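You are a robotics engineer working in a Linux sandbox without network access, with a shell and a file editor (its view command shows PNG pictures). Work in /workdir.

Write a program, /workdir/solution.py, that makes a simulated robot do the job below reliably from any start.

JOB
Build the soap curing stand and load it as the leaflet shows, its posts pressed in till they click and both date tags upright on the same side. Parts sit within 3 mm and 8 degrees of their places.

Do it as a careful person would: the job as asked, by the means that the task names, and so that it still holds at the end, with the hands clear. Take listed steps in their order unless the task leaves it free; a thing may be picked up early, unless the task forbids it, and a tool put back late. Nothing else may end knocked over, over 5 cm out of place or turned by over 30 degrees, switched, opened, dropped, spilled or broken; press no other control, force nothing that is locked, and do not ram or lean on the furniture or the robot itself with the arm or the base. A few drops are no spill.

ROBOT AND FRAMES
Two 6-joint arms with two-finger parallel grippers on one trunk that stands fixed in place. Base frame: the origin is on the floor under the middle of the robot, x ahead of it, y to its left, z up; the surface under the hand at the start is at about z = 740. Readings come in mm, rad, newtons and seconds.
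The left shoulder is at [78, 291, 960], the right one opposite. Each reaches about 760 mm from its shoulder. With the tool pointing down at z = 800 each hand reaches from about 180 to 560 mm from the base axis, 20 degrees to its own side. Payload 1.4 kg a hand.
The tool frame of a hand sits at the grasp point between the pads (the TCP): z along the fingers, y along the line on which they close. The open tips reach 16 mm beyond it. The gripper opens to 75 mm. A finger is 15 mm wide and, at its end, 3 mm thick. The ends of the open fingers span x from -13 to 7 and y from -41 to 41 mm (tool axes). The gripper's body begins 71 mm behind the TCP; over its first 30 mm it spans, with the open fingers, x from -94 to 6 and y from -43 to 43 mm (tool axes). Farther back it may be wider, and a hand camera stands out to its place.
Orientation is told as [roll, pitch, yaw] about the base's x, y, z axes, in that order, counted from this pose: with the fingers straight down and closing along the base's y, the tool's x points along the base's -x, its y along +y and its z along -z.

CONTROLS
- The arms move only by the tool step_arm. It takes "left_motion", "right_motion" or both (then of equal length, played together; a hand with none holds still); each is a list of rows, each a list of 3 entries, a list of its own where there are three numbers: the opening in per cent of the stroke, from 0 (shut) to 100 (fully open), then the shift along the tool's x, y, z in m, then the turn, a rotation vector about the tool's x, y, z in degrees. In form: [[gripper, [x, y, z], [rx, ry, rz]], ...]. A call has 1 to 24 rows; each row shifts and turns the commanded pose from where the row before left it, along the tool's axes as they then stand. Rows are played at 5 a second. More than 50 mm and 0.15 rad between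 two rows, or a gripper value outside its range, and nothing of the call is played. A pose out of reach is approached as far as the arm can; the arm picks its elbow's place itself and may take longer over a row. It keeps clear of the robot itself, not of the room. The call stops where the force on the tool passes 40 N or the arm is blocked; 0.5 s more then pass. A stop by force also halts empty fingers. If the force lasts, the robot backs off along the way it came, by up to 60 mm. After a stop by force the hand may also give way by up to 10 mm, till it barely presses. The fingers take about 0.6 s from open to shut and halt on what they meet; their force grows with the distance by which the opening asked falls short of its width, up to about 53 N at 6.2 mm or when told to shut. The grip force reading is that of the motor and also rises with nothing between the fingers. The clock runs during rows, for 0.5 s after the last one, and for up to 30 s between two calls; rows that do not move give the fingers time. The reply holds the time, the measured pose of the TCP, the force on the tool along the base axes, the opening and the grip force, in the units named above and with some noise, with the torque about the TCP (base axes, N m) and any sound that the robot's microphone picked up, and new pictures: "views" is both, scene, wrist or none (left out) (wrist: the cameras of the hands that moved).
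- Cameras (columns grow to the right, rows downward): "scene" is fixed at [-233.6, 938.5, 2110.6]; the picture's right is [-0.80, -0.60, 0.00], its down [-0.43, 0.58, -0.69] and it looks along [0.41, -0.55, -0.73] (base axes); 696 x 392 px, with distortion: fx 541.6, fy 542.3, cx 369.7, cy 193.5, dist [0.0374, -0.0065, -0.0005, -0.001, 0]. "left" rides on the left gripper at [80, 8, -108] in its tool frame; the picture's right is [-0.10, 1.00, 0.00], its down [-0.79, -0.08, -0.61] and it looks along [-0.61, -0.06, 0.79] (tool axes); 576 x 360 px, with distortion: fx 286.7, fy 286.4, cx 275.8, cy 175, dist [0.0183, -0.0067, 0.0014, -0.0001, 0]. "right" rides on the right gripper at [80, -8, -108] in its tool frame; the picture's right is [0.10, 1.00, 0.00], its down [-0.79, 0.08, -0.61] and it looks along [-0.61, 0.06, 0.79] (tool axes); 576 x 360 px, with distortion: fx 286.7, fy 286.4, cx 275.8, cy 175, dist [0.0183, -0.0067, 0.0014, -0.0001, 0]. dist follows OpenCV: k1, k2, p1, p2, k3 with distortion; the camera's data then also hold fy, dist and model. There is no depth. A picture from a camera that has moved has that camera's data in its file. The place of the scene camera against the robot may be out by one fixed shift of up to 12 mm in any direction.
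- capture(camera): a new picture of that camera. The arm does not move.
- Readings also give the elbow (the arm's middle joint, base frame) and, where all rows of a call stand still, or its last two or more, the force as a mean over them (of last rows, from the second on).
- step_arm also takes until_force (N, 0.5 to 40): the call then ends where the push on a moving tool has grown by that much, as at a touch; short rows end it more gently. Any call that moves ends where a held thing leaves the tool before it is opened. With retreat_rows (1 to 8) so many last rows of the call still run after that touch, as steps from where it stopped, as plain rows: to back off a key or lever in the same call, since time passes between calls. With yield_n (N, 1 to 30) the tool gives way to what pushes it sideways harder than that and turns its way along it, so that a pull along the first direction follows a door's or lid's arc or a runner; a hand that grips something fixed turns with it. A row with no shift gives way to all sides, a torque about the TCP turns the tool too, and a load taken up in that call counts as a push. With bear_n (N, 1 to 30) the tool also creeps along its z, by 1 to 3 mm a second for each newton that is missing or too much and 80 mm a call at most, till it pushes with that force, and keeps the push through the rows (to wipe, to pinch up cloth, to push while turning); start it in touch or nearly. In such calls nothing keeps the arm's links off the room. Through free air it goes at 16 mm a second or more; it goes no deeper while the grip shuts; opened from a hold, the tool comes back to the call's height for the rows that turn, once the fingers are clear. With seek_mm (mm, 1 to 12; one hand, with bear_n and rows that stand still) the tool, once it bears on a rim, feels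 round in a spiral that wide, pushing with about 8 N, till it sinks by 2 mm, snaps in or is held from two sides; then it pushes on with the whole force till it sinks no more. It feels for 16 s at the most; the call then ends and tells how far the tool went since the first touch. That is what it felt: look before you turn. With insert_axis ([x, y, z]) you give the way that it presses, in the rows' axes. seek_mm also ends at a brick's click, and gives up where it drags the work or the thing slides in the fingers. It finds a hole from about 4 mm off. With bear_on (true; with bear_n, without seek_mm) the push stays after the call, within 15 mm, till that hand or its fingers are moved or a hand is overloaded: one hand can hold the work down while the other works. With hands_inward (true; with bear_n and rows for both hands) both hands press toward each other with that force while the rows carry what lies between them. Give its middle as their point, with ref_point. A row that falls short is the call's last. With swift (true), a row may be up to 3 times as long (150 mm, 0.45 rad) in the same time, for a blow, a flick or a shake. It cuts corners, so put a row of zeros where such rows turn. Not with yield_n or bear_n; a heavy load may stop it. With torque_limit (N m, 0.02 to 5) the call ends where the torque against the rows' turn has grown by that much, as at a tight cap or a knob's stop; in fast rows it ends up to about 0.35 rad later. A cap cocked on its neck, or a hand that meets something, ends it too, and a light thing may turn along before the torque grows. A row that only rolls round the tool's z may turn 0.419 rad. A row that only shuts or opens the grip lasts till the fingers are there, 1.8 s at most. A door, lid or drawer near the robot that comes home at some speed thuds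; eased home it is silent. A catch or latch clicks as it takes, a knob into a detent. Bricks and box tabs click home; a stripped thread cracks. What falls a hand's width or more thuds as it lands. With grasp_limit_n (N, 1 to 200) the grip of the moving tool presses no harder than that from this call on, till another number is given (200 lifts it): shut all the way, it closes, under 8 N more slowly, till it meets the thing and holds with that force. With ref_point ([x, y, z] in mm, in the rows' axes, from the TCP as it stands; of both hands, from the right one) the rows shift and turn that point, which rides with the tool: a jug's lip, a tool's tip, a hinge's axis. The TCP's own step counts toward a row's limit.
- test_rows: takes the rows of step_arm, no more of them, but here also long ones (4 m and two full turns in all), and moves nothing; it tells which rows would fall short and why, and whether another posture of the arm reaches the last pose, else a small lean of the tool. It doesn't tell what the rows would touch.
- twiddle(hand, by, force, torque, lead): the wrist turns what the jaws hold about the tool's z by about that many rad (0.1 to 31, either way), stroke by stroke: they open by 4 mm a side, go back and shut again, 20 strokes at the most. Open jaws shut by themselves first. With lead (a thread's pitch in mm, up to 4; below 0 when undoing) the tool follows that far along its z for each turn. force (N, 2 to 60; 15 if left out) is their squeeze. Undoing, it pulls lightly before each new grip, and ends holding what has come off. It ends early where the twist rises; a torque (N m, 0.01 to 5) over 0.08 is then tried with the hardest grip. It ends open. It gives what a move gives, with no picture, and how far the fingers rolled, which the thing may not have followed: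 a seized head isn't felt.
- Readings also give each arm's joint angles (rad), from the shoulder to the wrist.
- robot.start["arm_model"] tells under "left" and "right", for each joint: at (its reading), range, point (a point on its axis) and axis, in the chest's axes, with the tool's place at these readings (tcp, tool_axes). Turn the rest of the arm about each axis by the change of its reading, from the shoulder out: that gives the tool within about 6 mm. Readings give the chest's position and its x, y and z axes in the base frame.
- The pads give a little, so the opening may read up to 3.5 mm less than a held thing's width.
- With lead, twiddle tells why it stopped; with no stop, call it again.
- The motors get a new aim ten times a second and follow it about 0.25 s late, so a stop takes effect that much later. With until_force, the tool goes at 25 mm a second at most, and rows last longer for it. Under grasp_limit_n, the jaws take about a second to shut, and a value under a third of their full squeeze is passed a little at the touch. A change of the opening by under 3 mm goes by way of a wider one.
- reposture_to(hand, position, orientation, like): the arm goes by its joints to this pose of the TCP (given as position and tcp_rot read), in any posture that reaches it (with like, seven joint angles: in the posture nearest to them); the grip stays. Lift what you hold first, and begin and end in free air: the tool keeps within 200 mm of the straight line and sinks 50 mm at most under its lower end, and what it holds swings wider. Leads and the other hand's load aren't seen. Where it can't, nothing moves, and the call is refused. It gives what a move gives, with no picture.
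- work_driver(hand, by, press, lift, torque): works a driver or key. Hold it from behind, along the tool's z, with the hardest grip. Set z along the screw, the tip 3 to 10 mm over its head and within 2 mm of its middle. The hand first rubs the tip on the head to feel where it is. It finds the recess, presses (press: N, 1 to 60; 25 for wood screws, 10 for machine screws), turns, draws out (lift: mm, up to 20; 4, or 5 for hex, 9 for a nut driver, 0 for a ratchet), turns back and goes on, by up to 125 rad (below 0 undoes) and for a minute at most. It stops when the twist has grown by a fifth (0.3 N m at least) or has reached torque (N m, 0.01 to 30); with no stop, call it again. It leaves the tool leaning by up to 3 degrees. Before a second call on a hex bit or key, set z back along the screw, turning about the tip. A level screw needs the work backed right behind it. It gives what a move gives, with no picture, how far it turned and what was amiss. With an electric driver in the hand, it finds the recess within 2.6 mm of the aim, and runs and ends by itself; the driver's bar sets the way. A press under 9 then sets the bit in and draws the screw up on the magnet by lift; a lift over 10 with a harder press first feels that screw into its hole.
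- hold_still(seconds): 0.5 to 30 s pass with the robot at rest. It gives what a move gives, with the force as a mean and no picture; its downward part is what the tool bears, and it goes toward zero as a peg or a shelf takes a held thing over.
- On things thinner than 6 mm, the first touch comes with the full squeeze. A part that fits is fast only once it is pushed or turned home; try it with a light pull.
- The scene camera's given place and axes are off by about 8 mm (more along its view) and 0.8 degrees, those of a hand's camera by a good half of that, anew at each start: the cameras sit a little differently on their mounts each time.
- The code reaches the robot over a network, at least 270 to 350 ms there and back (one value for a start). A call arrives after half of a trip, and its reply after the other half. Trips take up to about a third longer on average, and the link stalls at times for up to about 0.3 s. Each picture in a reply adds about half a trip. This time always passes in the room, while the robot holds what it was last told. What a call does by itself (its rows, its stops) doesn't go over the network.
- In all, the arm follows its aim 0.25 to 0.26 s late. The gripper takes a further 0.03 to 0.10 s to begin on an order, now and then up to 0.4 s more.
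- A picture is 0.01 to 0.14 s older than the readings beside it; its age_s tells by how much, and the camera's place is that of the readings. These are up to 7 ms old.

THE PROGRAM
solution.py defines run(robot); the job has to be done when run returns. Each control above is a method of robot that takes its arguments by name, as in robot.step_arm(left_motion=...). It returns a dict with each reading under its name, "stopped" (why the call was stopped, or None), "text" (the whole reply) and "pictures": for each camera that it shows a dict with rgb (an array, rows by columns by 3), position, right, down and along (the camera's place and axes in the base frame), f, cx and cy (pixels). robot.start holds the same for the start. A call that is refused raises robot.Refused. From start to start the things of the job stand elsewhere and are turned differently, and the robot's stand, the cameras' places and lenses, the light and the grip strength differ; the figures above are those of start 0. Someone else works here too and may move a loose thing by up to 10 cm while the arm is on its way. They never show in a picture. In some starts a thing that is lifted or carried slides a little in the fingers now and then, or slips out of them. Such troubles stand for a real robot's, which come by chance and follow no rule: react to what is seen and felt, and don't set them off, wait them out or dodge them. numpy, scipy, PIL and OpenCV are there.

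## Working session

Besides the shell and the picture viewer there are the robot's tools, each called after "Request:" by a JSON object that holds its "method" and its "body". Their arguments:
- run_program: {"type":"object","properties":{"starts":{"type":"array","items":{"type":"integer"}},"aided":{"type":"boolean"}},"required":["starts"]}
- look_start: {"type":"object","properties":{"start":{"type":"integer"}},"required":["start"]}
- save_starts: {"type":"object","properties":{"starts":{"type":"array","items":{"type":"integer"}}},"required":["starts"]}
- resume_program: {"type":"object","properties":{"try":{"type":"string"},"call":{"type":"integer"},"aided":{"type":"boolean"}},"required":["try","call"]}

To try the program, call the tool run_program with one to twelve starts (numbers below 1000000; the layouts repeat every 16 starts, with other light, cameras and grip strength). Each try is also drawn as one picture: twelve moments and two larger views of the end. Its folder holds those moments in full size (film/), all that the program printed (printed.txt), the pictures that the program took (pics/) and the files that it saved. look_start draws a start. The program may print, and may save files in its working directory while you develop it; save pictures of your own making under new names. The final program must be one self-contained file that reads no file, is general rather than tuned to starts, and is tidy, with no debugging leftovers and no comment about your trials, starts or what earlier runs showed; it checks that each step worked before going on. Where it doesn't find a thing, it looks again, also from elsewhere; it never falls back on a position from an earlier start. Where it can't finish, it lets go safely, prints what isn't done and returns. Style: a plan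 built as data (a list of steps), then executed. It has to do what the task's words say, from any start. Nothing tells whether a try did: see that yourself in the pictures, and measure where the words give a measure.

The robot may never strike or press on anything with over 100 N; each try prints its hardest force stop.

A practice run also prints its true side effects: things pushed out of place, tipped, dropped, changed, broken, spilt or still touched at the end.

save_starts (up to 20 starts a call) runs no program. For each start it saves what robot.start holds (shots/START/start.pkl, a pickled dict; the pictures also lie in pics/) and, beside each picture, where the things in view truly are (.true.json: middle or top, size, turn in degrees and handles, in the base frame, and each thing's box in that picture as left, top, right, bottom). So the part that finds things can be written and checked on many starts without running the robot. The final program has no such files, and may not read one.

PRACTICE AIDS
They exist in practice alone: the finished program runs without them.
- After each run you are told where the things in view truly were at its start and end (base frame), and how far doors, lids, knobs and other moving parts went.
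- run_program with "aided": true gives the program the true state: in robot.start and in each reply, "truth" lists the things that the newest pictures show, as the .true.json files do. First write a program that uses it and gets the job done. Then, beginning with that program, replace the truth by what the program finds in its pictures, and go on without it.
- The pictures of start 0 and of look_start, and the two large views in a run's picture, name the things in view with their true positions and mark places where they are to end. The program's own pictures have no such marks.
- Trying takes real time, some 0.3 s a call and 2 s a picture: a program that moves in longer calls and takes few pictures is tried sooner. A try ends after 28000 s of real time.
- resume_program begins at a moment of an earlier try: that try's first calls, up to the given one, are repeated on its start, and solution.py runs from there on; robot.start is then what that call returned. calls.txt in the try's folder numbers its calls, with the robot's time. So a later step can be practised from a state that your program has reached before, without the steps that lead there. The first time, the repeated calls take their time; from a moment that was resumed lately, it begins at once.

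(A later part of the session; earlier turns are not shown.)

```bash
cd /workdir; ls; wc -l src/*.py dev/*.py; cat src/10_geometry.py src/20_arm.py
```

```text
dev
k0.py
mk.sh
pics
runs
shots
solution.py
src
start0
tr.py
v
    85 src/10_geometry.py
   162 src/20_arm.py
   123 src/25_shapes.py
   220 src/30_picture.py
   167 src/40_trays.py
   169 src/45_search.py
    99 src/50_room.py
   164 src/60_planner.py
    24 dev/a1.py
     6 dev/a2.py
    22 dev/a3.py
    21 dev/a4.py
     9 dev/a5.py
    20 dev/a6.py
    18 dev/a7.py
    23 dev/cam.py
    18 dev/e1.py
    21 dev/e2.py
    30 dev/e3.py
    63 dev/e4.py
    26 dev/e5.py
    35 dev/edge.py
    26 dev/head.py
    16 dev/kc.py
    53 dev/kin.py
    55 dev/lib.py
    15 dev/m1.py
    17 dev/m2.py
    72 dev/m3.py
    16 dev/m4.py
    75 dev/m5.py
    12 dev/m6.py
    19 dev/m7.py
    56 dev/reg.py
   102 dev/reg2.py
    16 dev/sheet.py
    34 dev/spy.py
     3 dev/t1.py
    13 dev/t10.py
    13 dev/t2.py
    34 dev/t3.py
    21 dev/t4.py
    21 dev/t5.py
    12 dev/t6.py
    13 dev/t7.py
    10 dev/t8.py
    57 dev/t9.py
    14 dev/zoom.py
  2320 total
"""Builds the soap curing stand and loads it as the leaflet shows.

Lengths are in mm and poses are 4 x 4 matrices in the robot's base frame. Everything is
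found with the two hand cameras. The job itself is the list PLAN at the end of the file.
"""
import functools
import itertools
from collections import namedtuple

import cv2
import numpy as np


class Trouble(Exception):
    """Something did not work as it should."""


# ------------------------------------------------------------------------------ geometry

X, Y, Z = np.eye(3)
inverse = np.linalg.inv


def norm(vectors):
    return np.linalg.norm(vectors, axis=-1)


def unit(vectors):
    return vectors / (norm(vectors)[..., None] + 1e-12)


def shift(position):
    pose = np.eye(4)
    pose[:3, 3] = position
    return pose


def twist(step):
    """The pose of a step given as three shifts and a rotation vector in rad."""
    pose = shift(step[:3])
    pose[:3, :3] = cv2.Rodrigues(np.array(step[3:], float))[0]
    return pose


def turn(axis, degrees):
    return twist(np.r_[0, 0, 0, axis * np.radians(degrees)])


def difference(start, end):
    """The step that leads from one pose to another, in the axes of the first."""
    step = inverse(start) @ end
    return np.r_[step[:3, 3], cv2.Rodrigues(step[:3, :3].copy())[0].ravel()]


def apart(first, second):
    """Distance and angle in degrees between two poses."""
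    step = difference(first, second)
    return norm(step[:3]), np.degrees(norm(step[3:]))


def carry(pose, points):
    """Points given in a frame, in the frame that its pose is given in."""
    return points @ pose[:3, :3].T + pose[:3, 3]


def heading(vector):
    return np.degrees(np.arctan2(vector[1], vector[0]))


def level(position, yaw):
    return shift(position) @ turn(Z, yaw)


def hand_pose(position, yaw=0, lean=0, roll=0):
    """Fingers down, turned by yaw; a positive lean points them away from the camera."""
    return level(position, yaw) @ turn(X, roll) @ turn(Y, 180 - lean)


def straight(start, end, pace):
    """Poses on the straight way to end, at most pace mm apart."""
    step = difference(start, end)
    count = int(max(norm(step[:3]) / pace, norm(step[3:]) * 300 / pace)) + 1
    return [start @ twist(step * (k + 1) / count) for k in range(count)]


# ---------------------------------------------------------------------------------- arms

UPPER_ARM, FOREARM, FOREARM_BEND = 264.0, np.hypot(60, 245), np.arctan2(60, 245)
WRIST_LINK = 74.0
WRIST_TO_TCP = np.array([44.0, 0.0, 166.3])
JOINT_LOW = np.array([-2.58, -1.535, 0.035, -1.535, 0.035, -2.059])
JOINT_HIGH = np.array([3.01, 2.059, 3.05, 1.535, 3.106, 2.059])
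STROKE = 75.0


def spin(axis, angle):
    """Rotation matrices about a coordinate axis (0, 1, 2) for an array of angles."""
    matrix = np.zeros(np.shape(angle) + (3, 3))
    first, second = (axis + 1) % 3, (axis + 2) % 3
    matrix[..., axis, axis] = 1
    matrix[..., first, first] = matrix[..., second, second] = np.cos(angle)
    matrix[..., second, first] = np.sin(angle)
    matrix[..., first, second] = -np.sin(angle)
    return matrix


class Chain:
    """The kinematics of one arm as drawn. All methods take arrays of joints or poses."""

    def __init__(self, side):
        self.side = side
        self.shoulder = np.array([60.0, 300.0 * side, 960.0])
        self.flange = np.array([[1, 0, 0], [0, 0, -side], [0, side, 0]], float)

    def links(self, joints):
        """Elbow, end of the forearm and wrist."""
        azimuth = -self.side * joints[..., :1]
        pitch = np.cumsum(joints[..., 1:4], axis=-1) - [0, FOREARM_BEND, 0]
        lengths = np.array([UPPER_ARM, FOREARM, WRIST_LINK])
        out = 20 + np.cumsum(lengths * np.sin(pitch), axis=-1)
        up = np.cumsum(lengths * np.cos(pitch), axis=-1)
        return self.shoulder + np.stack([out * np.cos(azimuth), out * np.sin(azimuth), up], -1)

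    def forward(self, joints):
        rotation = (spin(2, -self.side * joints[..., 0]) @ spin(1, joints[..., 1:4].sum(-1))
                    @ spin(0, -self.side * joints[..., 4]) @ spin(1, joints[..., 5]) @ self.flange)
        pose = np.zeros(joints.shape[:-1] + (4, 4))
        pose[..., :3, :3] = rotation
        pose[..., :3, 3] = self.links(joints)[..., 2, :] + rotation @ WRIST_TO_TCP
        pose[..., 3, 3] = 1
        return pose

    def solve(self, pose):
        """The joints for a pose, and by how many mm the arm could stretch farther."""
        rotation = pose[..., :3, :3]
        wrist = pose[..., :3, 3] - rotation @ WRIST_TO_TCP - self.shoulder
        azimuth = np.arctan2(wrist[..., 1], wrist[..., 0])
        local = spin(2, -azimuth) @ rotation
        pitch = np.arctan2(local[..., 0, 2], local[..., 2, 2]) % (2 * np.pi)
        out = norm(wrist[..., :2]) - 20 - WRIST_LINK * np.sin(pitch)
        up = wrist[..., 2] - WRIST_LINK * np.cos(pitch)
        span = np.hypot(out, up)
        bend = np.arccos(np.clip((span ** 2 - UPPER_ARM ** 2 - FOREARM ** 2)
                                 / (2 * UPPER_ARM * FOREARM), -1, 1))
        upper = np.arctan2(out, up) - np.arctan2(FOREARM * np.sin(bend),
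                                                 UPPER_ARM + FOREARM * np.cos(bend))
        elbow = bend + FOREARM_BEND
        local = spin(1, -pitch) @ local
        swing = np.arctan2(local[..., 2, 2], -self.side * local[..., 1, 2])
        local = spin(0, self.side * swing) @ local @ self.flange.T
        joints = np.stack([-self.side * azimuth, upper, elbow, pitch - upper - elbow, swing,
                           np.arctan2(local[..., 0, 2], local[..., 0, 0])], -1)
        return joints, UPPER_ARM + FOREARM - span


def sag(joints):
    """How far the arm's own weight bends its joints, against a middling posture."""
    pitch = np.cumsum(joints[..., 1:4], axis=-1) - [0, FOREARM_BEND, 0]
    lever = np.sin(pitch)
    hand = (1.0 + 0.8 * np.sin(joints[..., 4])) * lever[..., 2]
    bent = np.zeros_like(joints)
    bent[..., 1] = 0.03 * (8.7 * lever[..., 0] + 5.2 * lever[..., 1] + hand - 10)
    bent[..., 2] = 0.2 * (5.2 * lever[..., 1] + hand - 5.5)
    bent[..., 3] = 0.35 * (hand - 0.7)
    return np.radians(bent)


class Arm:
    """One arm. Poses are true ones: the errors of its readings are taken out here.

    error holds the offsets of the six joints, the shift of the shoulder and the step by
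    which the camera sits off its mount.
    """

    def __init__(self, robot, name, side):
        self.robot, self.name, self.side = robot, name, side
        self.chain = Chain(side)
        self.error = np.zeros(15)
        self.note(robot.start)
        self.mount = inverse(self.read) @ camera_pose(robot.start["pictures"][name])
        self.fingertip = None
        self.opening = self.width
        self.load, self.hold = None, None

    def note(self, reply):
        roll, pitch, yaw = np.degrees(reply[self.name + "_tcp_rot"])
        self.read = (shift(reply[self.name + "_position"]) @ turn(Z, yaw) @ turn(Y, pitch)
                     @ turn(X, roll) @ turn(Y, 180))
        self.joints = self.chain.solve(self.read)[0]
        self.width = reply[self.name + "_gripper_width"]
        self.force = np.array(reply[self.name + "_contact_force"])

    def true(self, joints, error=None):
        error = self.error if error is None else error
        return shift(error[6:9]) @ self.chain.forward(joints + error[:6] + sag(joints))

    @property
    def pose(self):
        return self.true(self.joints)

    @property
    def eye(self):
        """The camera's pose in the tool frame."""
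        return self.mount @ twist(self.error[9:])

    def solve(self, pose):
        """The joint readings for true poses, and the room left (below 0: out of reach)."""
        joints, stretch = self.chain.solve(shift(-self.error[6:9]) @ pose)
        joints = joints - self.error[:6]
        joints = joints - sag(joints)
        limits = np.minimum(joints - JOINT_LOW, JOINT_HIGH - joints).min(-1)
        elbow = np.maximum(joints[..., 2] - FOREARM_BEND, 0)
        stretch = np.minimum(stretch, (UPPER_ARM + FOREARM) * (1 - np.cos(elbow / 2)))
        return joints, np.minimum(stretch - 4, 150 * (limits - 0.04))

    def play(self, way, **options):
        """Moves through a list of joint readings. Returns the last reply."""
        grip = float(np.clip(100 * self.opening / STROKE, 0, 100))
        rows, last = [], self.read
        for joints in way:
            aim = self.read if joints is None else self.chain.forward(joints)
            for pose in straight(last, aim, 43):
                step = difference(last, pose)
                rows.append([grip, (step[:3] / 1000).tolist(), np.degrees(step[3:]).tolist()])
                last = pose
        for first in range(0, len(rows), 24):
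            reply = self.robot.step_arm(**{self.name + "_motion": rows[first:first + 24]}, **options)
            self.note(reply)
            if reply["stopped"]:
                break
        return reply

    def slide(self, pose, pace=20, **options):
        """Moves in a straight line."""
        joints, room = self.solve(np.array(straight(self.pose, pose, pace)))
        if room[-1] < -3:
            raise Trouble("out of reach")
        return self.play(joints, **options)

    def look(self):
        return Picture(self.robot.capture(camera=self.name)["pictures"][self.name], self)

    def grip(self, opening, squeeze=None):
        self.opening = opening
        return self.play([None], **({} if squeeze is None else {"grasp_limit_n": squeeze}))
```

```bash
cd /workdir; cat src/25_shapes.py src/30_picture.py
```

```text
# -------------------------------------------------------------------------------- shapes
# An edge sample is a row of a point, the normals of its two faces and a kind.

OUTLINE, RIM = 0, 1
Shape = namedtuple("Shape", "edges boxes rounding")
TABLE_Z, MAT_Z = 740.0, 746.0
POCKETS_Y = (121.1, 78.6, 36.05, -36.05, -78.6, -121.1)
HOLES = {"back left": (34, 162.1), "back right": (34, -162.1),
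         "front left": (-34, 162.1), "front right": (-34, -162.1)}
SLOT_X, POCKET_DEPTH, SLOT_DEPTH = -36.1, 12.0, 12.0
TRAY_TOP = {"base": 30.0, "deck": 20.0}
PLATE_TOP = {"base": 18.0, "deck": 8.0}
SOAP_HALF, TAG_HALF = np.array([35.0, 11.0, 25.0]), np.array([1.5, 20.0, 20.0])
POST_BODY, POST_PEG = 82.0, 12.0
CORNERS = np.array(list(itertools.product((-1, 1), repeat=3)))


def edge(start, end, face, other, kind, spacing):
    start, end = np.array(start, float), np.array(end, float)
    length = norm(end - start)
    count = max(1, int(length / spacing))
    margin = min(1.0 / length, 0.5)
    along = margin + (np.arange(count) + 0.5) / count * (1 - 2 * margin)
    return np.c_[start + (end - start) * along[:, None], np.tile(np.r_[face, other, kind], (count, 1))]


def box_edges(centre, half, spacing):
    found = []
    for k, a, b in itertools.product(range(3), (-1, 1), (-1, 1)):
        along, face, other = np.eye(3)[k], a * np.eye(3)[k - 1], b * np.eye(3)[k - 2]
        middle = centre + (face + other) * half
        found.append(edge(middle - along * half, middle + along * half, face, other, OUTLINE, spacing))
    return np.vstack(found)


def recess_edges(centre, half, spacing):
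    return np.vstack([edge(centre + (out - along) * half, centre + (out + along) * half, Z, -out, RIM, spacing)
                      for out, along in ((X, Y), (-X, Y), (Y, X), (-Y, X))])


def spokes(count):
    angle = np.arange(count) * 2 * np.pi / count
    return np.c_[np.cos(angle), np.sin(angle), np.zeros(count)]


def tray_shape(name):
    plate, top = PLATE_TOP[name], TRAY_TOP[name]
    boxes = [(plate / 2 * Z, np.array([50, 178, plate / 2])), (top / 2 * Z, np.array([46, 141, top / 2]))]
    edges = [box_edges(centre, half, 8) for centre, half in boxes]
    edges += [recess_edges(np.array([0, y, top]), np.array([36.3, 12.3, 0]), 5.5) for y in POCKETS_Y]
    edges.append(recess_edges(np.array([SLOT_X, 0, top]), np.array([2.1, 21, 0]), 4))
    for x, y in HOLES.values():
        out = spokes(12)
        edges.append(np.c_[[x, y, plate] + out * (6.0 if name == "deck" else 5.4),
                           np.tile(Z, (12, 1)), -out, np.full(12, RIM)])
    if name == "deck":
        boxes.append((39 * Z, np.array([25.0, 5.0, 19.0])))
    return Shape(np.vstack(edges), boxes, 0.0)


def block_shape(half, rounding, spacing):
    return Shape(box_edges(np.zeros(3), half - rounding, spacing), [(np.zeros(3), half)], rounding)


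def post_shape():
    """A post about its middle: chamfered peg below, pointed peg above."""
    end = POST_BODY / 2
    parts = [[(0, -end - POST_PEG), (3.6, -end - POST_PEG), (5, -end - POST_PEG + 2), (5, -end)],
             [(0, -end), (9, -end), (9, end), (0, end)],
             [(5, end), (5, end + 7), (2.8, end + POST_PEG), (0, end + POST_PEG)]]
    edges = []
    for part, out in itertools.product(parts, spokes(16)):
        sides = [carry(turn(Z, half), out) for half in (-11.25, 11.25)]
        before = None
        for (r0, z0), (r1, z1) in zip(part, part[1:]):
            face, *facets = (unit(radial * (z1 - z0) - Z * (r1 - r0)) for radial in [out] + sides)
            if z1 > z0:
                edges.append(edge(out * r0 + Z * z0, out * r1 + Z * z1, *facets, OUTLINE, 3))
            if before is not None:
                edges.append(np.r_[out * r0 + Z * z0, before, face, OUTLINE][None])
            before = face
    boxes = [(np.zeros(3), np.array([7.0, 8.5, end])), (np.zeros(3), np.array([2.0, 2.5, end + POST_PEG]))]
    return Shape(np.vstack(edges), boxes, 0.0)


SHAPES = {"base": tray_shape("base"), "deck": tray_shape("deck"), "post": post_shape(),
          "soap": block_shape(SOAP_HALF, 1.2, 3.5), "tag": block_shape(TAG_HALF, 0.3, 2.5)}


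def finger_points(opening):
    """Points on the outlines of both fingers, in the tool frame."""
    points = []
    for z, thickness in ((16, 2.5), (6, 3.5), (-4, 5), (-15, 6.7), (-27, 12), (-40, 18), (-53, 24), (-71, 24)):
        far = -7 - (16 - z)
        for x in np.linspace(7.5, far, 2 + int((16 - z) / 17)):
            points += [(x, side * (opening / 2 + out), z) for side in (-1, 1) for out in (0, thickness)]
    return np.array(points)


class Thing:
    """A part of the job: its kind (a key of SHAPES), colour and last known pose."""

    def __init__(self, kind, colour, pose):
        self.kind, self.colour, self.pose = kind, colour, pose
        self.shape = SHAPES[kind]
        self.seat = None

    @property
    def position(self):
        return self.pose[:3, 3]

    @property
    def name(self):
        return f"{self.colour} {self.kind}" if self.kind in ("soap", "tag") else self.kind

    def covers(self, points, margin):
        """Which points lie above or below the thing, or within a margin of it."""
        corners = np.vstack([centre + half * CORNERS for centre, half in self.shape.boxes])
        middle, size, yaw = cv2.minAreaRect(carry(self.pose, corners)[:, :2].astype(np.float32))
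        local = (points[..., :2] - middle) @ turn(Z, yaw)[:2, :2]
        return np.all(abs(local) < np.array(size) / 2 + margin, -1)


# ------------------------------------------------------------------------------ pictures

# Logs of red over green and of green over blue. Charcoal is a grey darker than what is round it.
COLOURS = {"grey": (0.04, 0.12), "charcoal": (0.17, 0.2), "clay": (-0.13, 0.35), "rose": (0.36, 0.03),
           "honey": (0.27, 1.05), "blue": (-0.25, -0.15), "orange": (0.36, 0.7), "wood": (0.27, 0.42),
           "brown": (0.42, 0.4)}
UNSEEN, GREY, CHARCOAL = -1, 0, 1


def unlike(logs, colour):
    """How far the logs of colours are from a named colour, which pales in bright light."""
    red, green, blue = np.moveaxis(logs, -1, 0)
    strength = 1 - 0.7 * (green - 4.95).clip(0)
    return np.hypot(red - green - strength * COLOURS[colour][0], 0.7 * (green - blue - strength * COLOURS[colour][1]))


def camera_pose(shot):
    left, _, right = np.linalg.svd(np.array([shot["right"], shot["down"], shot["along"]]).T)
    pose = shift(shot["position"])
    pose[:3, :3] = left @ right
    return pose


class Picture:
    """A picture of a hand camera, with the pose that it was taken from."""

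    def __init__(self, shot, arm):
        self.arm, self.width = arm, arm.width
        self.joints = arm.chain.solve(camera_pose(shot) @ inverse(arm.mount))[0]
        self.rgb = cv2.GaussianBlur(np.asarray(shot["rgb"], np.uint8), (0, 0), 0.6)
        self.focal = np.array([shot["f"], shot.get("fy", shot["f"])])
        self.centre = np.array([shot["cx"], shot["cy"]])
        self.dist = np.array(shot.get("dist", np.zeros(5)), float)
        self.size = np.array(self.rgb.shape[1::-1])
        self.update()

    def update(self):
        """Works out the camera's pose, and which pixels the hand covers."""
        self.tool = self.arm.true(self.joints)
        self.pose = self.tool @ self.arm.eye
        self.hand = np.zeros(self.rgb.shape[:2], np.uint8)
        fingers = finger_points(self.width + 0.01)
        body = np.array(list(itertools.product((7, -94), (-46, 46), (-66, -100))), float)
        for part in (fingers[fingers[:, 1] > 0], fingers[fingers[:, 1] < 0], body):
            pixels = self.project(carry(self.tool, part))
            cv2.fillConvexPoly(self.hand, cv2.convexHull(pixels.round().astype(np.int32)), 1)
        self.hand = cv2.dilate(self.hand, np.ones((9, 9), np.uint8))

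    def local(self, points):
        return (points - self.pose[:3, 3]) @ self.pose[:3, :3]

    def project(self, points):
        local = self.local(points)
        x, y = np.moveaxis(local[..., :2] / np.maximum(local[..., 2:], 1), -1, 0).clip(-4, 4)
        k1, k2, p1, p2 = self.dist[:4]
        r2 = np.minimum(x * x + y * y, 2)
        radial = 1 + k1 * r2 + k2 * r2 * r2
        return self.centre + self.focal * np.stack([x * radial + 2 * p1 * x * y + p2 * (r2 + 2 * x * x),
                                                    y * radial + p1 * (r2 + 2 * y * y) + 2 * p2 * x * y], -1)

    def sees(self, points, pixels):
        """Which points lie in the picture and not behind the hand."""
        inside = np.all((pixels > 2) & (pixels < self.size - 3), -1) & (self.local(points)[..., 2] > 20)
        whole = np.where(inside[..., None], pixels, 0).round().astype(int)
        in_tool = (points - self.tool[:3, 3]) @ self.tool[:3, :3]
        between = (abs(in_tool[..., 1]) < self.width / 2 + 2) & (self.width > 14) & (in_tool[..., 2] > -60)
        return inside & ((self.hand[whole[..., 1], whole[..., 0]] == 0) | (in_tool[..., 0] > 9) | between)

    def colours(self, pixels):
        """The colours at a two-dimensional array of pixels."""
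        pixels = pixels.astype(np.float32)
        return cv2.remap(self.rgb, pixels[..., 0], pixels[..., 1], cv2.INTER_LINEAR,
                         borderMode=cv2.BORDER_REPLICATE).astype(np.float32)

    def named(self):
        """The number of the nearest named colour of each pixel."""
        logs = np.log(self.rgb.astype(np.float32) + 6)
        distances = [unlike(logs, colour) for colour in COLOURS]
        distances[CHARCOAL] += (logs[..., 1] > 4.8)
        named = np.argmin(distances, 0).astype(np.int8)
        around = cv2.morphologyEx(logs[..., 1], cv2.MORPH_CLOSE, np.ones((91, 91), np.uint8))
        dark = (around - logs[..., 1] > 0.42) & (logs[..., 1] < 4.65)
        return np.where(named <= CHARCOAL, dark, named)

    def labels(self, points):
        """The number of the named colour at each point, or UNSEEN."""
        pixels = self.project(points)
        seen = self.sees(points, pixels)
        columns, rows = pixels[seen].round().astype(int).T
        found = np.full(seen.shape, UNSEEN, np.int8)
        found[seen] = self.named[rows, columns]
        return found


def hidden(eye, points, boxes, inset=0.3):
    """Which points have one of the boxes between them and the eye."""
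    found = np.zeros(len(points), bool)
    way = eye - points + 1e-9
    for centre, half in boxes:
        low, high = (centre - half + inset - points) / way, (centre + half - inset - points) / way
        enter, leave = np.minimum(low, high).max(1), np.maximum(low, high).min(1)
        found |= (leave > np.maximum(enter, 0)) & (enter < 1)
    return found


def visible_edges(picture, thing, pose, others=()):
    """Points on the edges that the picture shows of a thing, their outward normals and kinds."""
    edges, boxes, rounding = thing.shape
    if thing.kind == "post":
        pose = pose @ turn(Z, heading(carry(inverse(pose), picture.pose[:3, 3])))
    eye = carry(inverse(pose), picture.pose[:3, 3])
    way = eye - edges[:, :3]
    front, back = (way * edges[:, 3:6]).sum(1) > 0, (way * edges[:, 6:9]).sum(1) > 0
    edges = edges[np.where(edges[:, 9] == RIM, front, front != back)]
    points, kinds = edges[:, :3], edges[:, 9]
    normals = unit(np.cross(np.cross(edges[:, 3:6], edges[:, 6:9]), points - eye))
    outward = edges[:, 6:9] + edges[:, 3:6] * (kinds == OUTLINE)[:, None]
    normals *= np.sign((normals * outward).sum(1))[:, None]
    points = points + rounding * normals
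    keep = np.ones(len(points), bool)
    if len(boxes) > 1:
        keep = ~hidden(eye, points, boxes) & ((kinds == RIM) | ~hidden(2 * points - eye, points, boxes))
    points, normals, kinds = carry(pose, points[keep]), normals[keep] @ pose[:3, :3].T, kinds[keep]
    keep = picture.sees(points, picture.project(points))
    for other in others:
        back = inverse(other.pose)
        keep &= ~hidden(carry(back, picture.pose[:3, 3]), carry(back, points), other.shape.boxes)
    return points[keep], normals[keep], kinds[keep]


def edge_strength(rgb, thing, kinds):
    """How much the colours along lines across a thing's edges look like leaving it, at each step."""
    logs = np.log(rgb + 6)
    if thing.kind in TRAY_TOP:
        like = logs[..., 0] - logs[..., 2] * (kinds == OUTLINE)[:, None]
        return 0.95 * (like[:, 2:-6] - like[:, 6:-2])
    away, light = unlike(logs, thing.colour), logs[..., 1]
    own = (2.5 - away[:, :-8] / 0.12).clip(0, 1)
    if thing.colour == "charcoal":
        away, own = away + 0.7 * light, own * ((4.8 - light[:, :-8]) / 0.2).clip(0, 1)
    rise = np.sqrt((away[:, 6:-2] - away[:, 2:-6]).clip(0) * (away[:, 8:] - away[:, :-8]).clip(0))
    shading = (abs(light[:, 2:-6] - light[:, 6:-2]) - 0.03).clip(0, 0.2)
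    return own * (rise + shading * (0.5 if thing.kind == "post" else 0.2))


def match_edges(picture, thing, pixels, across, kinds, reach):
    """How far outward each edge lies from where it is expected (pixels), and how clear it is."""
    steps = np.arange(-reach - 2, reach + 2.01, 0.5)
    line = pixels[:, None] + across[:, None] * steps[:, None]
    along = across[:, None, ::-1] * [1.3, -1.3]
    rgb = sum(picture.colours(line + k * along) for k in (-1, 0, 1)) / 3
    drop = edge_strength(rgb, thing, kinds)
    slope = norm(rgb[:, 4:-2] - rgb[:, 2:-4])
    peak = (slope[:, 1:-1] >= slope[:, :-2]) & (slope[:, 1:-1] > slope[:, 2:])
    merit = peak * np.sqrt(drop.clip(0, 0.5)) * np.exp(-0.8 * (steps[4:-4] / reach) ** 2)
    best, rows = merit.argmax(1), np.arange(len(pixels))
    before, top, after = (slope[rows, best + k] for k in range(3))
    offset = steps[best + 4] + 0.25 * (before - after) / np.minimum(before - 2 * top + after, -1e-6)
    clear = np.clip((drop[rows, best] - 0.02) / 0.1, 0, 1) * (merit.max(1) > 0)
    return offset.clip(-reach, reach), clear


Fit = namedtuple("Fit", "pose support samples information")


def moved(pose, step):
    """A pose shifted and turned about its own origin, both along the base frame's axes."""
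    return shift(pose[:3, 3] + step[:3]) @ twist(np.r_[0, 0, 0, step[3:]]) @ shift(-pose[:3, 3]) @ pose


def step_between(start, end):
    return np.r_[end[:3, 3] - start[:3, 3], cv2.Rodrigues(end[:3, :3] @ start[:3, :3].T)[0].ravel()]


def spread(along, degrees, axes=np.eye(3)):
    """The information matrix of a pose known to so many mm and degrees along the given axes."""
    sigma = np.r_[np.broadcast_to(along, 3), np.radians(np.broadcast_to(degrees, 3))]
    both = np.kron(np.eye(2), axes)
    return both @ np.diag(sigma ** -2.0) @ both.T


def fit_edges(pictures, thing, start, prior, reaches, others=(), expected=None):
    """Moves the thing's model from start onto its edges in the pictures.

    prior holds it to the expected pose. Each of several pictures may be off by a pixel or
    two. support counts the edge samples that agree in the end.
    """
    pose, expected, size = start, start if expected is None else expected, 6 + 2 * len(pictures)
    stiffness, slips = np.eye(size) * (0.5 if len(pictures) > 1 else 1e6), np.zeros(size - 6)
    stiffness[:6, :6] = prior
    for reach in reaches:
        rows, offsets, weights = [np.zeros((0, size))], [[]], [[]]
        for k, picture in enumerate(pictures):
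            points, normals, kinds = visible_edges(picture, thing, pose, others)
            if len(points):
                across, own = (normals @ picture.pose[:3, :3])[:, :2], slice(2 * k, 2 * k + 2)
                scale = picture.focal[0] / picture.local(points)[:, 2] / norm(across)
                row = np.zeros((len(points), size))
                row[:, :6] = np.c_[normals, np.cross(points - pose[:3, 3], normals)] * scale[:, None]
                row[:, 6:][:, own] = unit(across)
                offset, clear = match_edges(picture, thing, picture.project(points) + slips[own], unit(across),
                                            kinds, reach)
                rows.append(row)
                offsets.append(offset)
                weights.append(clear)
        rows, offsets, weights = np.vstack(rows), np.concatenate(offsets), np.concatenate(weights)
        astray, step = np.r_[step_between(expected, pose), slips], np.zeros(size)
        for k in range(4):
            weighted = rows.T * (0.3 * weights / (1 + ((offsets - rows @ step) * (2 + k) / reach) ** 2))
            step = np.linalg.solve(weighted @ rows + stiffness, weighted @ offsets - stiffness @ astray)
        pose, slips = moved(pose, step[:6]), slips + step[6:]
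    agreed = weights * np.exp(-0.5 * ((offsets - rows @ step) / max(0.6, 0.25 * reach)) ** 2)
    return Fit(pose, agreed.sum(), len(agreed), (weighted @ rows)[:6, :6])


def share(fit):
    return fit.support / max(fit.samples, 12)
```

```bash
cd /workdir; cat src/40_trays.py src/45_search.py
```

```text
# ----------------------------------------------------- the trays, and calibration by them

def floor_plan(corner, size, cell, height):
    """A level grid of points; rows run along x and columns along y."""
    xs, ys = (corner[k] + cell * np.arange(int(size[k] / cell)) for k in (0, 1))
    return np.stack(np.meshgrid(xs, ys, [height], indexing="ij"), -1)[:, :, 0]


def patch(half, yaw, cell, size):
    """A turned rectangle as a filter kernel for such a grid."""
    points = floor_plan((-size * cell, -size * cell), [(2 * size + 1.5) * cell] * 2, cell, 0)
    local = abs(points @ turn(Z, yaw)[:3, :2])
    return np.clip((np.array(half[:2]) - local) / cell + 0.5, 0, 1).prod(-1).astype(np.float32)


def spot_trays(picture):
    """Finds base and deck as long wooden patches and fits them. The darker one is the base."""
    cell = 5.0
    grid = floor_plan((200, -650), (560, 1100), cell, MAT_Z + 20)
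    pixels = picture.project(grid)
    rgb, seen = picture.colours(pixels) + 10, picture.sees(grid, pixels).astype(np.float32)
    warmth = np.log(rgb[..., 0] / rgb[..., 2])
    wooden = np.tanh((warmth - np.percentile(warmth[seen > 0], 20) - 0.35) * 6).astype(np.float32) * seen
    yaws, scores = np.arange(-24, 25, 4), []
    for yaw in yaws:
        inner, outer = patch((46, 172), yaw, cell, 44), patch((76, 210), yaw, cell, 44)
        ring = outer - patch((60, 190), yaw, cell, 44)
        scores.append(cv2.filter2D(wooden, -1, inner / inner.sum() - ring / ring.sum(), borderType=0))
    best, best_yaw, found = np.max(scores, 0), np.argmax(scores, 0), []
    for _ in range(4):
        cell_at = np.unravel_index(best.argmax(), best.shape)
        guess = level(np.r_[grid[cell_at][:2], MAT_Z], yaws[best_yaw[cell_at]])
        inside = np.all(abs(carry(inverse(guess), grid)[..., :2]) < (45, 170), -1) & (seen > 0)
        best[np.all(abs(carry(inverse(guess), grid)[..., :2]) < (80, 200), -1)] = -9
        for kind in TRAY_TOP:
            thing = Thing(kind, "wood", guess)
            fit = max((fit_edges([picture], thing, guess @ shift((x, y, 0)), spread(30, 5), (12, 9, 6, 4, 3, 2))
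                       for x in (-7, 7) for y in (-24, -8, 8, 24)), key=lambda fit: fit.support)
            thing.pose = fit.pose
            if share(fit) > 0.55 and fit.support > 120 and inside.any():
                found.append((thing, fit.support, np.median(rgb[inside][:, 1])))
    pairs = [(base, deck) for base, deck in itertools.permutations(found, 2)
             if (base[0].kind, deck[0].kind) == ("base", "deck") and base[2] < 0.8 * deck[2]]
    if not pairs:
        return None
    base, deck = max(pairs, key=lambda pair: pair[0][1] + pair[1][1])
    return base[0], deck[0]


def sight_trays(picture, trays):
    """Fits the trays in a picture whose camera may point several degrees off."""
    logs = np.log(picture.rgb.astype(np.float32) + 10)
    maps = []
    for channel in (logs[..., 0] - logs[..., 2], logs[..., 0]):
        right, down = (cv2.Sobel(channel, -1, k, 1 - k) / 4 for k in (1, 0))
        for cos, sin, _ in spokes(12).tolist():
            fall = (-(right * cos + down * sin) - abs(right * sin - down * cos) - 0.02).clip(0, 0.12)
            maps.append(cv2.GaussianBlur(cv2.dilate(fall, np.ones((5, 5))), (0, 0), 1.5)[::2, ::2])
    maps = np.pad(np.array(maps), ((0, 0), (60, 60), (60, 60)))
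    samples = [visible_edges(picture, tray, tray.pose) for tray in trays]
    points, normals, kinds = (np.concatenate(part)[::3] for part in zip(*samples))
    camera, steps, tried = picture.pose, np.arange(-4, 5, 1), []
    for right, down, roll in itertools.product(range(-48, 49, 16), range(-48, 49, 16), range(-6, 7, 2)):
        picture.pose = camera @ twist(np.r_[0, 0, 0, np.array([down, right]) / picture.focal, np.radians(roll)])
        across = normals @ picture.pose[:3, :3]
        layer = (np.round(np.arctan2(across[:, 1], across[:, 0]) * 6 / np.pi) % 12 + 12 * kinds).astype(int)
        at = (picture.project(points) / 2).round().clip(-50, picture.size // 2 + 50).astype(int) + 60
        votes = maps[layer[:, None, None], at[:, 1, None, None] + steps[:, None], at[:, 0, None, None] + steps].sum(0)
        row, column = np.unravel_index(votes.argmax(), votes.shape)
        rest = np.array([steps[row], -steps[column]]) * 2 / picture.focal
        tried.append((votes.max(), picture.pose @ twist(np.r_[0, 0, 0, rest, 0])))
    picture.pose = camera
    starts = [camera @ inverse(pose) for _, pose in sorted(tried, key=lambda trial: -trial[0])[:4]]
    return [max((fit_edges([picture], tray, start @ tray.pose, spread(15, 2), (10, 7, 5, 3, 2, 2))
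                 for start in starts), key=lambda fit: fit.support) for tray in trays]


FINGERTIP = np.array([7.5, 0.0, 12.7])


def find_fingertip(pictures):
    """Where the camera sees the shut fingers' tip: their outline is in all its pictures."""
    edges = 0
    for picture in pictures:
        logs = np.log(picture.rgb.astype(np.float32) + 10)
        edges += np.minimum(np.hypot(norm(cv2.Sobel(logs, -1, 1, 0)), norm(cv2.Sobel(logs, -1, 0, 1))), 3)
    flank = [(0, side * (2.2 + 0.152 * back), -back) for back in range(2, 23) for side in (-1, 1)]
    outline = FINGERTIP + np.array(flank + [(0, y, 0) for y in np.linspace(-1, 1, 9)])
    pixels = picture.project(carry(picture.tool, np.vstack([outline, outline * (1, 0, 1) - 3 * Z, FINGERTIP])))
    offset = np.zeros(2)
    for step, count, calm in ((1.0, 24, 1), (0.1, 15, 0)):
        tries = offset + step * np.array(list(itertools.product(range(-count, count + 1), repeat=2)))
        at = (pixels[None, :-1] + tries[:, None]).astype(np.float32)
        on, within = np.split(cv2.remap(edges, at[..., 0], at[..., 1], cv2.INTER_CUBIC), 2, axis=1)
        offset = tries[(on.sum(1) - calm * within.sum(1)).argmax()]
    return (pixels[-1] + offset - picture.centre) / picture.focal


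Sighting = namedtuple("Sighting", "picture tray in_camera weight")
ERROR_SIGMA = np.r_[np.radians([0.3, 0.3, 0.3, 4, 4, 4]), 30, 30, 30, 5, 5, 5, np.radians([0.5] * 3)]


def sighting(picture, tray, fit):
    """A tray's pose as one camera saw it, weighted in the tray's own axes."""
    axes = np.kron(np.eye(2), fit.pose[:3, :3])
    variance = inverse(axes.T @ fit.information @ axes + spread(50, 10)) + inverse(spread(0.6, 0.15))
    return Sighting(picture, tray, inverse(picture.pose) @ fit.pose, np.linalg.cholesky(inverse(variance)).T)


def calibrate(arms, trays, sightings):
    """Fits the arms' errors and the trays' places so that all sightings agree."""
    def apply(values):
        for k, arm in enumerate(arms):
            arm.error = values[15 * k:15 * k + 15]
        for tray, (x, y, yaw) in zip(trays, values[30:].reshape(-1, 3)):
            tray.pose = level((x, y, MAT_Z), yaw)

    def misfit(seen):
        arm = seen.picture.arm
        return seen.weight @ difference(seen.tray.pose, arm.true(seen.picture.joints) @ arm.eye @ seen.in_camera)

    def belief(arm):
        """The errors are small, and nearly cancel at the TCP in front of the shoulder."""
        ahead = hand_pose(arm.chain.shoulder + (340, 0, -60))
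        astray = arm.true(arm.chain.solve(ahead)[0])[:3, 3] - ahead[:3, 3]
        tip = carry(inverse(arm.eye), FINGERTIP)
        tip_astray = [] if arm.fingertip is None else (tip[:2] / tip[2] - arm.fingertip) / (0.002, 0.004)
        return np.r_[arm.error / ERROR_SIGMA, astray / (1.5, 3, 1.5), tip_astray]

    def residuals(values):
        apply(values)
        return np.concatenate([misfit(seen) for seen in sightings] + [belief(arm) for arm in arms])

    values = np.r_[arms[0].error, arms[1].error,
                   np.ravel([(*tray.position[:2], heading(tray.pose[:3, 0])) for tray in trays])]
    probes = np.diag(np.r_[ERROR_SIGMA, ERROR_SIGMA, np.ones(3 * len(trays))] * 1e-3)
    for k in range(6):
        now = residuals(values)
        if k % 3 == 0:
            slopes = np.array([residuals(values + probe) - now for probe in probes]).T
        weights = np.ones(len(now))
        sizes = norm(now[:6 * len(sightings)].reshape(-1, 6))
        weights[:6 * len(sightings)] = np.repeat(1 / (1 + (sizes / max(4, 2 * np.median(sizes))) ** 2), 6)
        values = values - probes @ np.linalg.solve(slopes.T * weights @ slopes, slopes.T * weights @ now)
    apply(values)
    return np.array([norm(misfit(seen)) for seen in sightings])


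def face_slot(tray, pictures):
    """Turns the tray's frame round if the pictures show its slot on the other side."""
    darkness = []
    for side in (1, -1):
        lines = np.array([[(side * (SLOT_X + x), y, TRAY_TOP[tray.kind]) for y in range(-16, 17, 4)]
                          for x in (-6, -1, 0, 1, 6)], float)
        ratios = []
        for picture in pictures:
            points = carry(tray.pose, lines)
            pixels = picture.project(points)
            if picture.sees(points, pixels).all():
                light = np.median(picture.colours(pixels)[..., 0], 1) + 5
                ratios.append(light[1:4].min() / light[[0, 4]].min())
        darkness.append(np.median(ratios) if ratios else 0.9)
    if darkness[1] < darkness[0]:
        tray.pose = tray.pose @ turn(Z, 180)
    return darkness


# ------------------------------------------------------------- the table and what is on it
# Lengths on the table count from the place that is meant for the base.

TABLE_X, TABLE_Y, MAT_X, MAT_Y = (-257, 282), 600, (-222, 62), 436
LEAFLET_FOOT, LEAFLET_LEAN, LEAFLET_HALF = 82, 30, np.array([2.0, 210.0, 150.0])


def best_shift(pictures, borders, direction, shifts):
    """The shift at which pictures get darker across borders, each given as points and a step."""
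    light = np.vstack([points - step for points, step in borders]) + shifts[:, None, None] * direction
    dark = np.vstack([points + step for points, step in borders]) + shifts[:, None, None] * direction
    total = np.zeros(len(shifts))
    for picture in pictures:
        pixels = picture.project(light), picture.project(dark)
        fall = np.log(picture.colours(pixels[0])[..., 2] + 6) - np.log(picture.colours(pixels[1])[..., 2] + 6)
        total += (fall.clip(-0.5, 0.5) * picture.sees(light, pixels[0]) * picture.sees(dark, pixels[1])).sum(1)
    return shifts[total.argmax()] * direction


class Table:
    """Where the table with its mat, the walls and the leaflet are."""

    def __init__(self, pictures, base):
        def line(start, end):
            return self.origin + np.linspace(start, end, 20)

        self.origin = np.r_[base.position[:2], TABLE_Z]
        shifts = np.arange(-160, 161, 2.0)
        self.origin += best_shift(pictures, [(line((x, -450, 0), (x, 450, 0)), 4 * np.sign(x) * X)
                                             for x in TABLE_X], X, shifts)
        self.origin += best_shift(pictures, [(line((-200, y, z), (50, y, z)), 4 * side * Y) for y, z, side in
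                                             ((-TABLE_Y, 0, -1), (-MAT_Y, 6, 1), (MAT_Y, 6, -1))], Y, shifts)
        board = shift(self.origin + LEAFLET_FOOT * X) @ turn(Y, LEAFLET_LEAN) @ shift(LEAFLET_HALF[2] * Z)
        sides = [(carry(board, np.linspace((0, side, 0), (0, side, 0.9), 20) * LEAFLET_HALF), 5 * side * Y)
                 for side in (-1, 1)]
        board = shift(best_shift(pictures, sides, Y, shifts)) @ board
        self.leaflet = (board @ shift(40 * X), LEAFLET_HALF + (40, 3, 3))
        self.holders = []
        self.fixtures = [self.block(TABLE_X, (-900, 2000), (-60, -5)), self.block(MAT_X, (-MAT_Y, MAT_Y), (-50, 1)),
                         self.leaflet,
                         self.block((TABLE_X[1], 600), (-900, 2000), (0, 900)),
                         self.block((-900, 600), (-900, -TABLE_Y), (0, 900)),
                         self.block(TABLE_X, (TABLE_Y + 30, 2000), (0, 80)),
                         (shift((0, 0, 450)), (155, 600, 455))]

    def block(self, *ranges):
        ranges = np.array(ranges, float)
        return shift(self.origin + ranges.mean(1)), np.diff(ranges)[:, 0] / 2

    def inside(self, points, xs, half_width):
        """How far points lie inside a rectangle on the table."""
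        x, y = np.moveaxis((points - self.origin)[..., :2], -1, 0)
        return np.minimum(np.minimum(x - xs[0], xs[1] - x), half_width - abs(y))

    def ground(self, points):
        return np.where(self.inside(points, MAT_X, MAT_Y) > 0, MAT_Z, TABLE_Z)


# The ways in which a thing can rest: its turn, the height of its middle and the yaws that differ.
STANCES = {"soap": [(np.eye(4), 25, 180), (turn(X, 90), 11, 180), (turn(Y, 90), 35, 180)],
           "tag": [(np.eye(4), 20, 180), (turn(Y, 90), 1.5, 90)],
           "post": [(np.eye(4), 56, 1), (turn(Y, 90), 9, 180)],
           "base": [(np.eye(4), 0, 180)], "deck": [(np.eye(4), 0, 180)]}
CELL, POST_PITCH = np.array([5.0, 5.0, 10.0]), 52.0


class Search:
    """Finds things by the colours that several pictures agree on in a grid of space."""

    def __init__(self, pictures, table, centre, radius, top=850):
        self.pictures, self.table = pictures, table
        low = np.maximum(centre[:2] - radius, table.origin[:2] + (TABLE_X[0], -TABLE_Y))
        high = np.minimum(centre[:2] + radius, table.origin[:2] + (TABLE_X[1], TABLE_Y - 20))
        self.grid = np.moveaxis(np.mgrid[low[0]:high[0]:CELL[0], low[1]:high[1]:CELL[1],
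                                         TABLE_Z + 6:top:CELL[2]], 0, -1).astype(np.float32)
        self.votes = np.zeros((len(COLOURS),) + self.grid.shape[:3], np.float32)
        for picture in pictures:
            labels = picture.labels(self.grid)
            weight = np.minimum(1, (380 / norm(self.grid - picture.pose[:3, 3])) ** 3)
            for number, votes in enumerate(self.votes):
                votes += weight * (labels == number)

    def occupancy(self, colour, others):
        """How surely each cell outside the known things is filled with a colour."""
        own, grey = self.votes[list(COLOURS).index(colour)], self.votes[GREY]
        if colour == "wood":
            own = own + 0.7 * self.votes[list(COLOURS).index("orange")]
        filled = own / (own + 2 * grey + 0.4 * (self.votes.sum(0) - own - grey) + 0.2)
        some = filled > 0.05
        known = Obstacles(others, [self.table.leaflet] + self.table.holders)
        filled[some] *= known.gaps(self.grid[some], far=6.0) > 4
        return filled

    def guesses(self, filled, boxes, stances):
        """For each stance and yaw of a shape: its pose, its height, and the best score and layer by place."""
        corners = np.array(list(itertools.product((-1, 0, 1), repeat=3)))
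        inner = [centre + corners * np.maximum(half - 5, 0) for centre, half in boxes]
        outer = np.vstack([(points + corners * 14)[abs(corners).sum(1) % 3 > 0] for points in inner])
        reach = norm(outer).max()
        pad = np.ceil(reach / CELL).astype(int)
        padded = np.pad(filled, np.c_[pad, pad])

        def mean(points):
            cells = np.unique((points / CELL).round().astype(int), axis=0) + pad
            return sum(padded[x:, y:, z:][tuple(slice(n) for n in filled.shape)] for x, y, z in cells) / len(cells)

        for stance, height, yaws in stances:
            lift = self.grid[..., 2] - self.table.ground(self.grid) - height
            unlikely = np.clip((abs(lift) - 5) / 40, 0, 0.25) + 9 * (lift < -6)
            for yaw in range(0, yaws, 5 if reach > 80 else 15):
                pose = turn(Z, yaw) @ stance
                around = carry(pose, outer)
                score = mean(carry(pose, np.vstack(inner))) - 0.7 * mean(around[around[:, 2] > -height]) - unlikely
                yield pose, height, score.max(2), score.argmax(2)

    def find_posts(self, others):
        """The four posts that stand in a row, and the bar that holds them."""
        places = POST_PITCH * np.array([-1.5, -0.5, 0.5, 1.5])[:, None] * Y
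        boxes = [(place, SHAPES["post"].boxes[0][1]) for place in places]
        pose, height, score, _ = max(self.guesses(self.occupancy("wood", others), boxes, [(np.eye(4), 56, 180)]),
                                     key=lambda guess: guess[2].max())
        middle = self.grid[np.unravel_index(score.argmax(), score.shape)][0].astype(float)
        pose = shift(np.r_[middle[:2], MAT_Z + height]) @ pose
        posts = [Thing("post", "wood", shift(place)) for place in carry(pose, places)]
        for post in posts + posts:
            post.pose = refit(self.pictures, post, spread((4, 4, 0.5), 0.3), (7, 5, 3, 2), others + posts).pose
        row = posts[-1].position - posts[0].position
        bar = level(np.mean([post.position for post in posts], 0) - (height - 7) * Z, heading(row))
        return (posts, (bar, np.array([112.0, 20.0, 7.0]))) if score.max() > 0.3 else ([], None)

    def find(self, kind, colour, count, others, stances=slice(None)):
        """Up to count things of a kind and colour that are not among the others."""
        guesses = self.guesses(self.occupancy(colour, others), SHAPES[kind].boxes[:1], STANCES[kind][stances])
        poses, heights, scores, layers = (np.array(part) for part in zip(*guesses))
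        floor, found = self.grid[:, :, 0], []
        for _ in range(count + 3):
            if scores.max() < 0.12 or sum(share(fit) > 0.6 for fit, _ in found) >= count:
                break
            distance = norm(floor - floor[np.unravel_index(scores.max(0).argmax(), floor.shape[:2])])
            local = np.where(distance < 25, scores, -9).reshape(len(poses), -1)
            fits = []
            for k in np.argsort(-local.max(1))[:8]:
                cell = np.unravel_index(local[k].argmax(), floor.shape[:2])
                position = self.grid[cell][layers[k][cell]].astype(float)
                resting = self.table.ground(position) + heights[k]
                position[2] = resting if position[2] < resting + 9 else position[2]
                thing = Thing(kind, colour, shift(position) @ poses[k])
                fits.append(refit(self.pictures, thing, spread((12, 12, 3), (5, 5, 20)), (9, 6, 4, 3, 2), others))
            for rank in range(2):
                thing.pose = max(fits, key=lambda fit: fit.support * share(fit)).pose
                fits.append(refit(self.pictures, thing, spread((12, 12, 3), (5, 5, 20)), (6, 4, 3, 2), others))
            fit = max(fits, key=lambda fit: fit.support * share(fit))
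            thing.pose = fit.pose
            scores[:, distance < 18] = -9
            if share(fit) > 0.3 and all(norm(thing.position - other.position) > 20 for _, other in found):
                found.append((fit, thing))
                scores[:, thing.covers(floor, 12)] = -9
        return sorted(found, key=lambda entry: -share(entry[0]))[:count]


def refit(pictures, thing, prior, reaches, others):
    """Fits a thing from its last known pose, in the pictures that show it best."""
    def worth(picture):
        points = carry(thing.pose, thing.shape.edges[::7, :3])
        return picture.sees(points, picture.project(points)).mean() / norm(thing.position - picture.pose[:3, 3])

    near = [other for other in others if other is not thing and
            (other.kind in TRAY_TOP or norm(other.position - thing.position) < 160)]
    return fit_edges(sorted(pictures, key=worth)[-6:], thing, thing.pose, prior, reaches, near)
```

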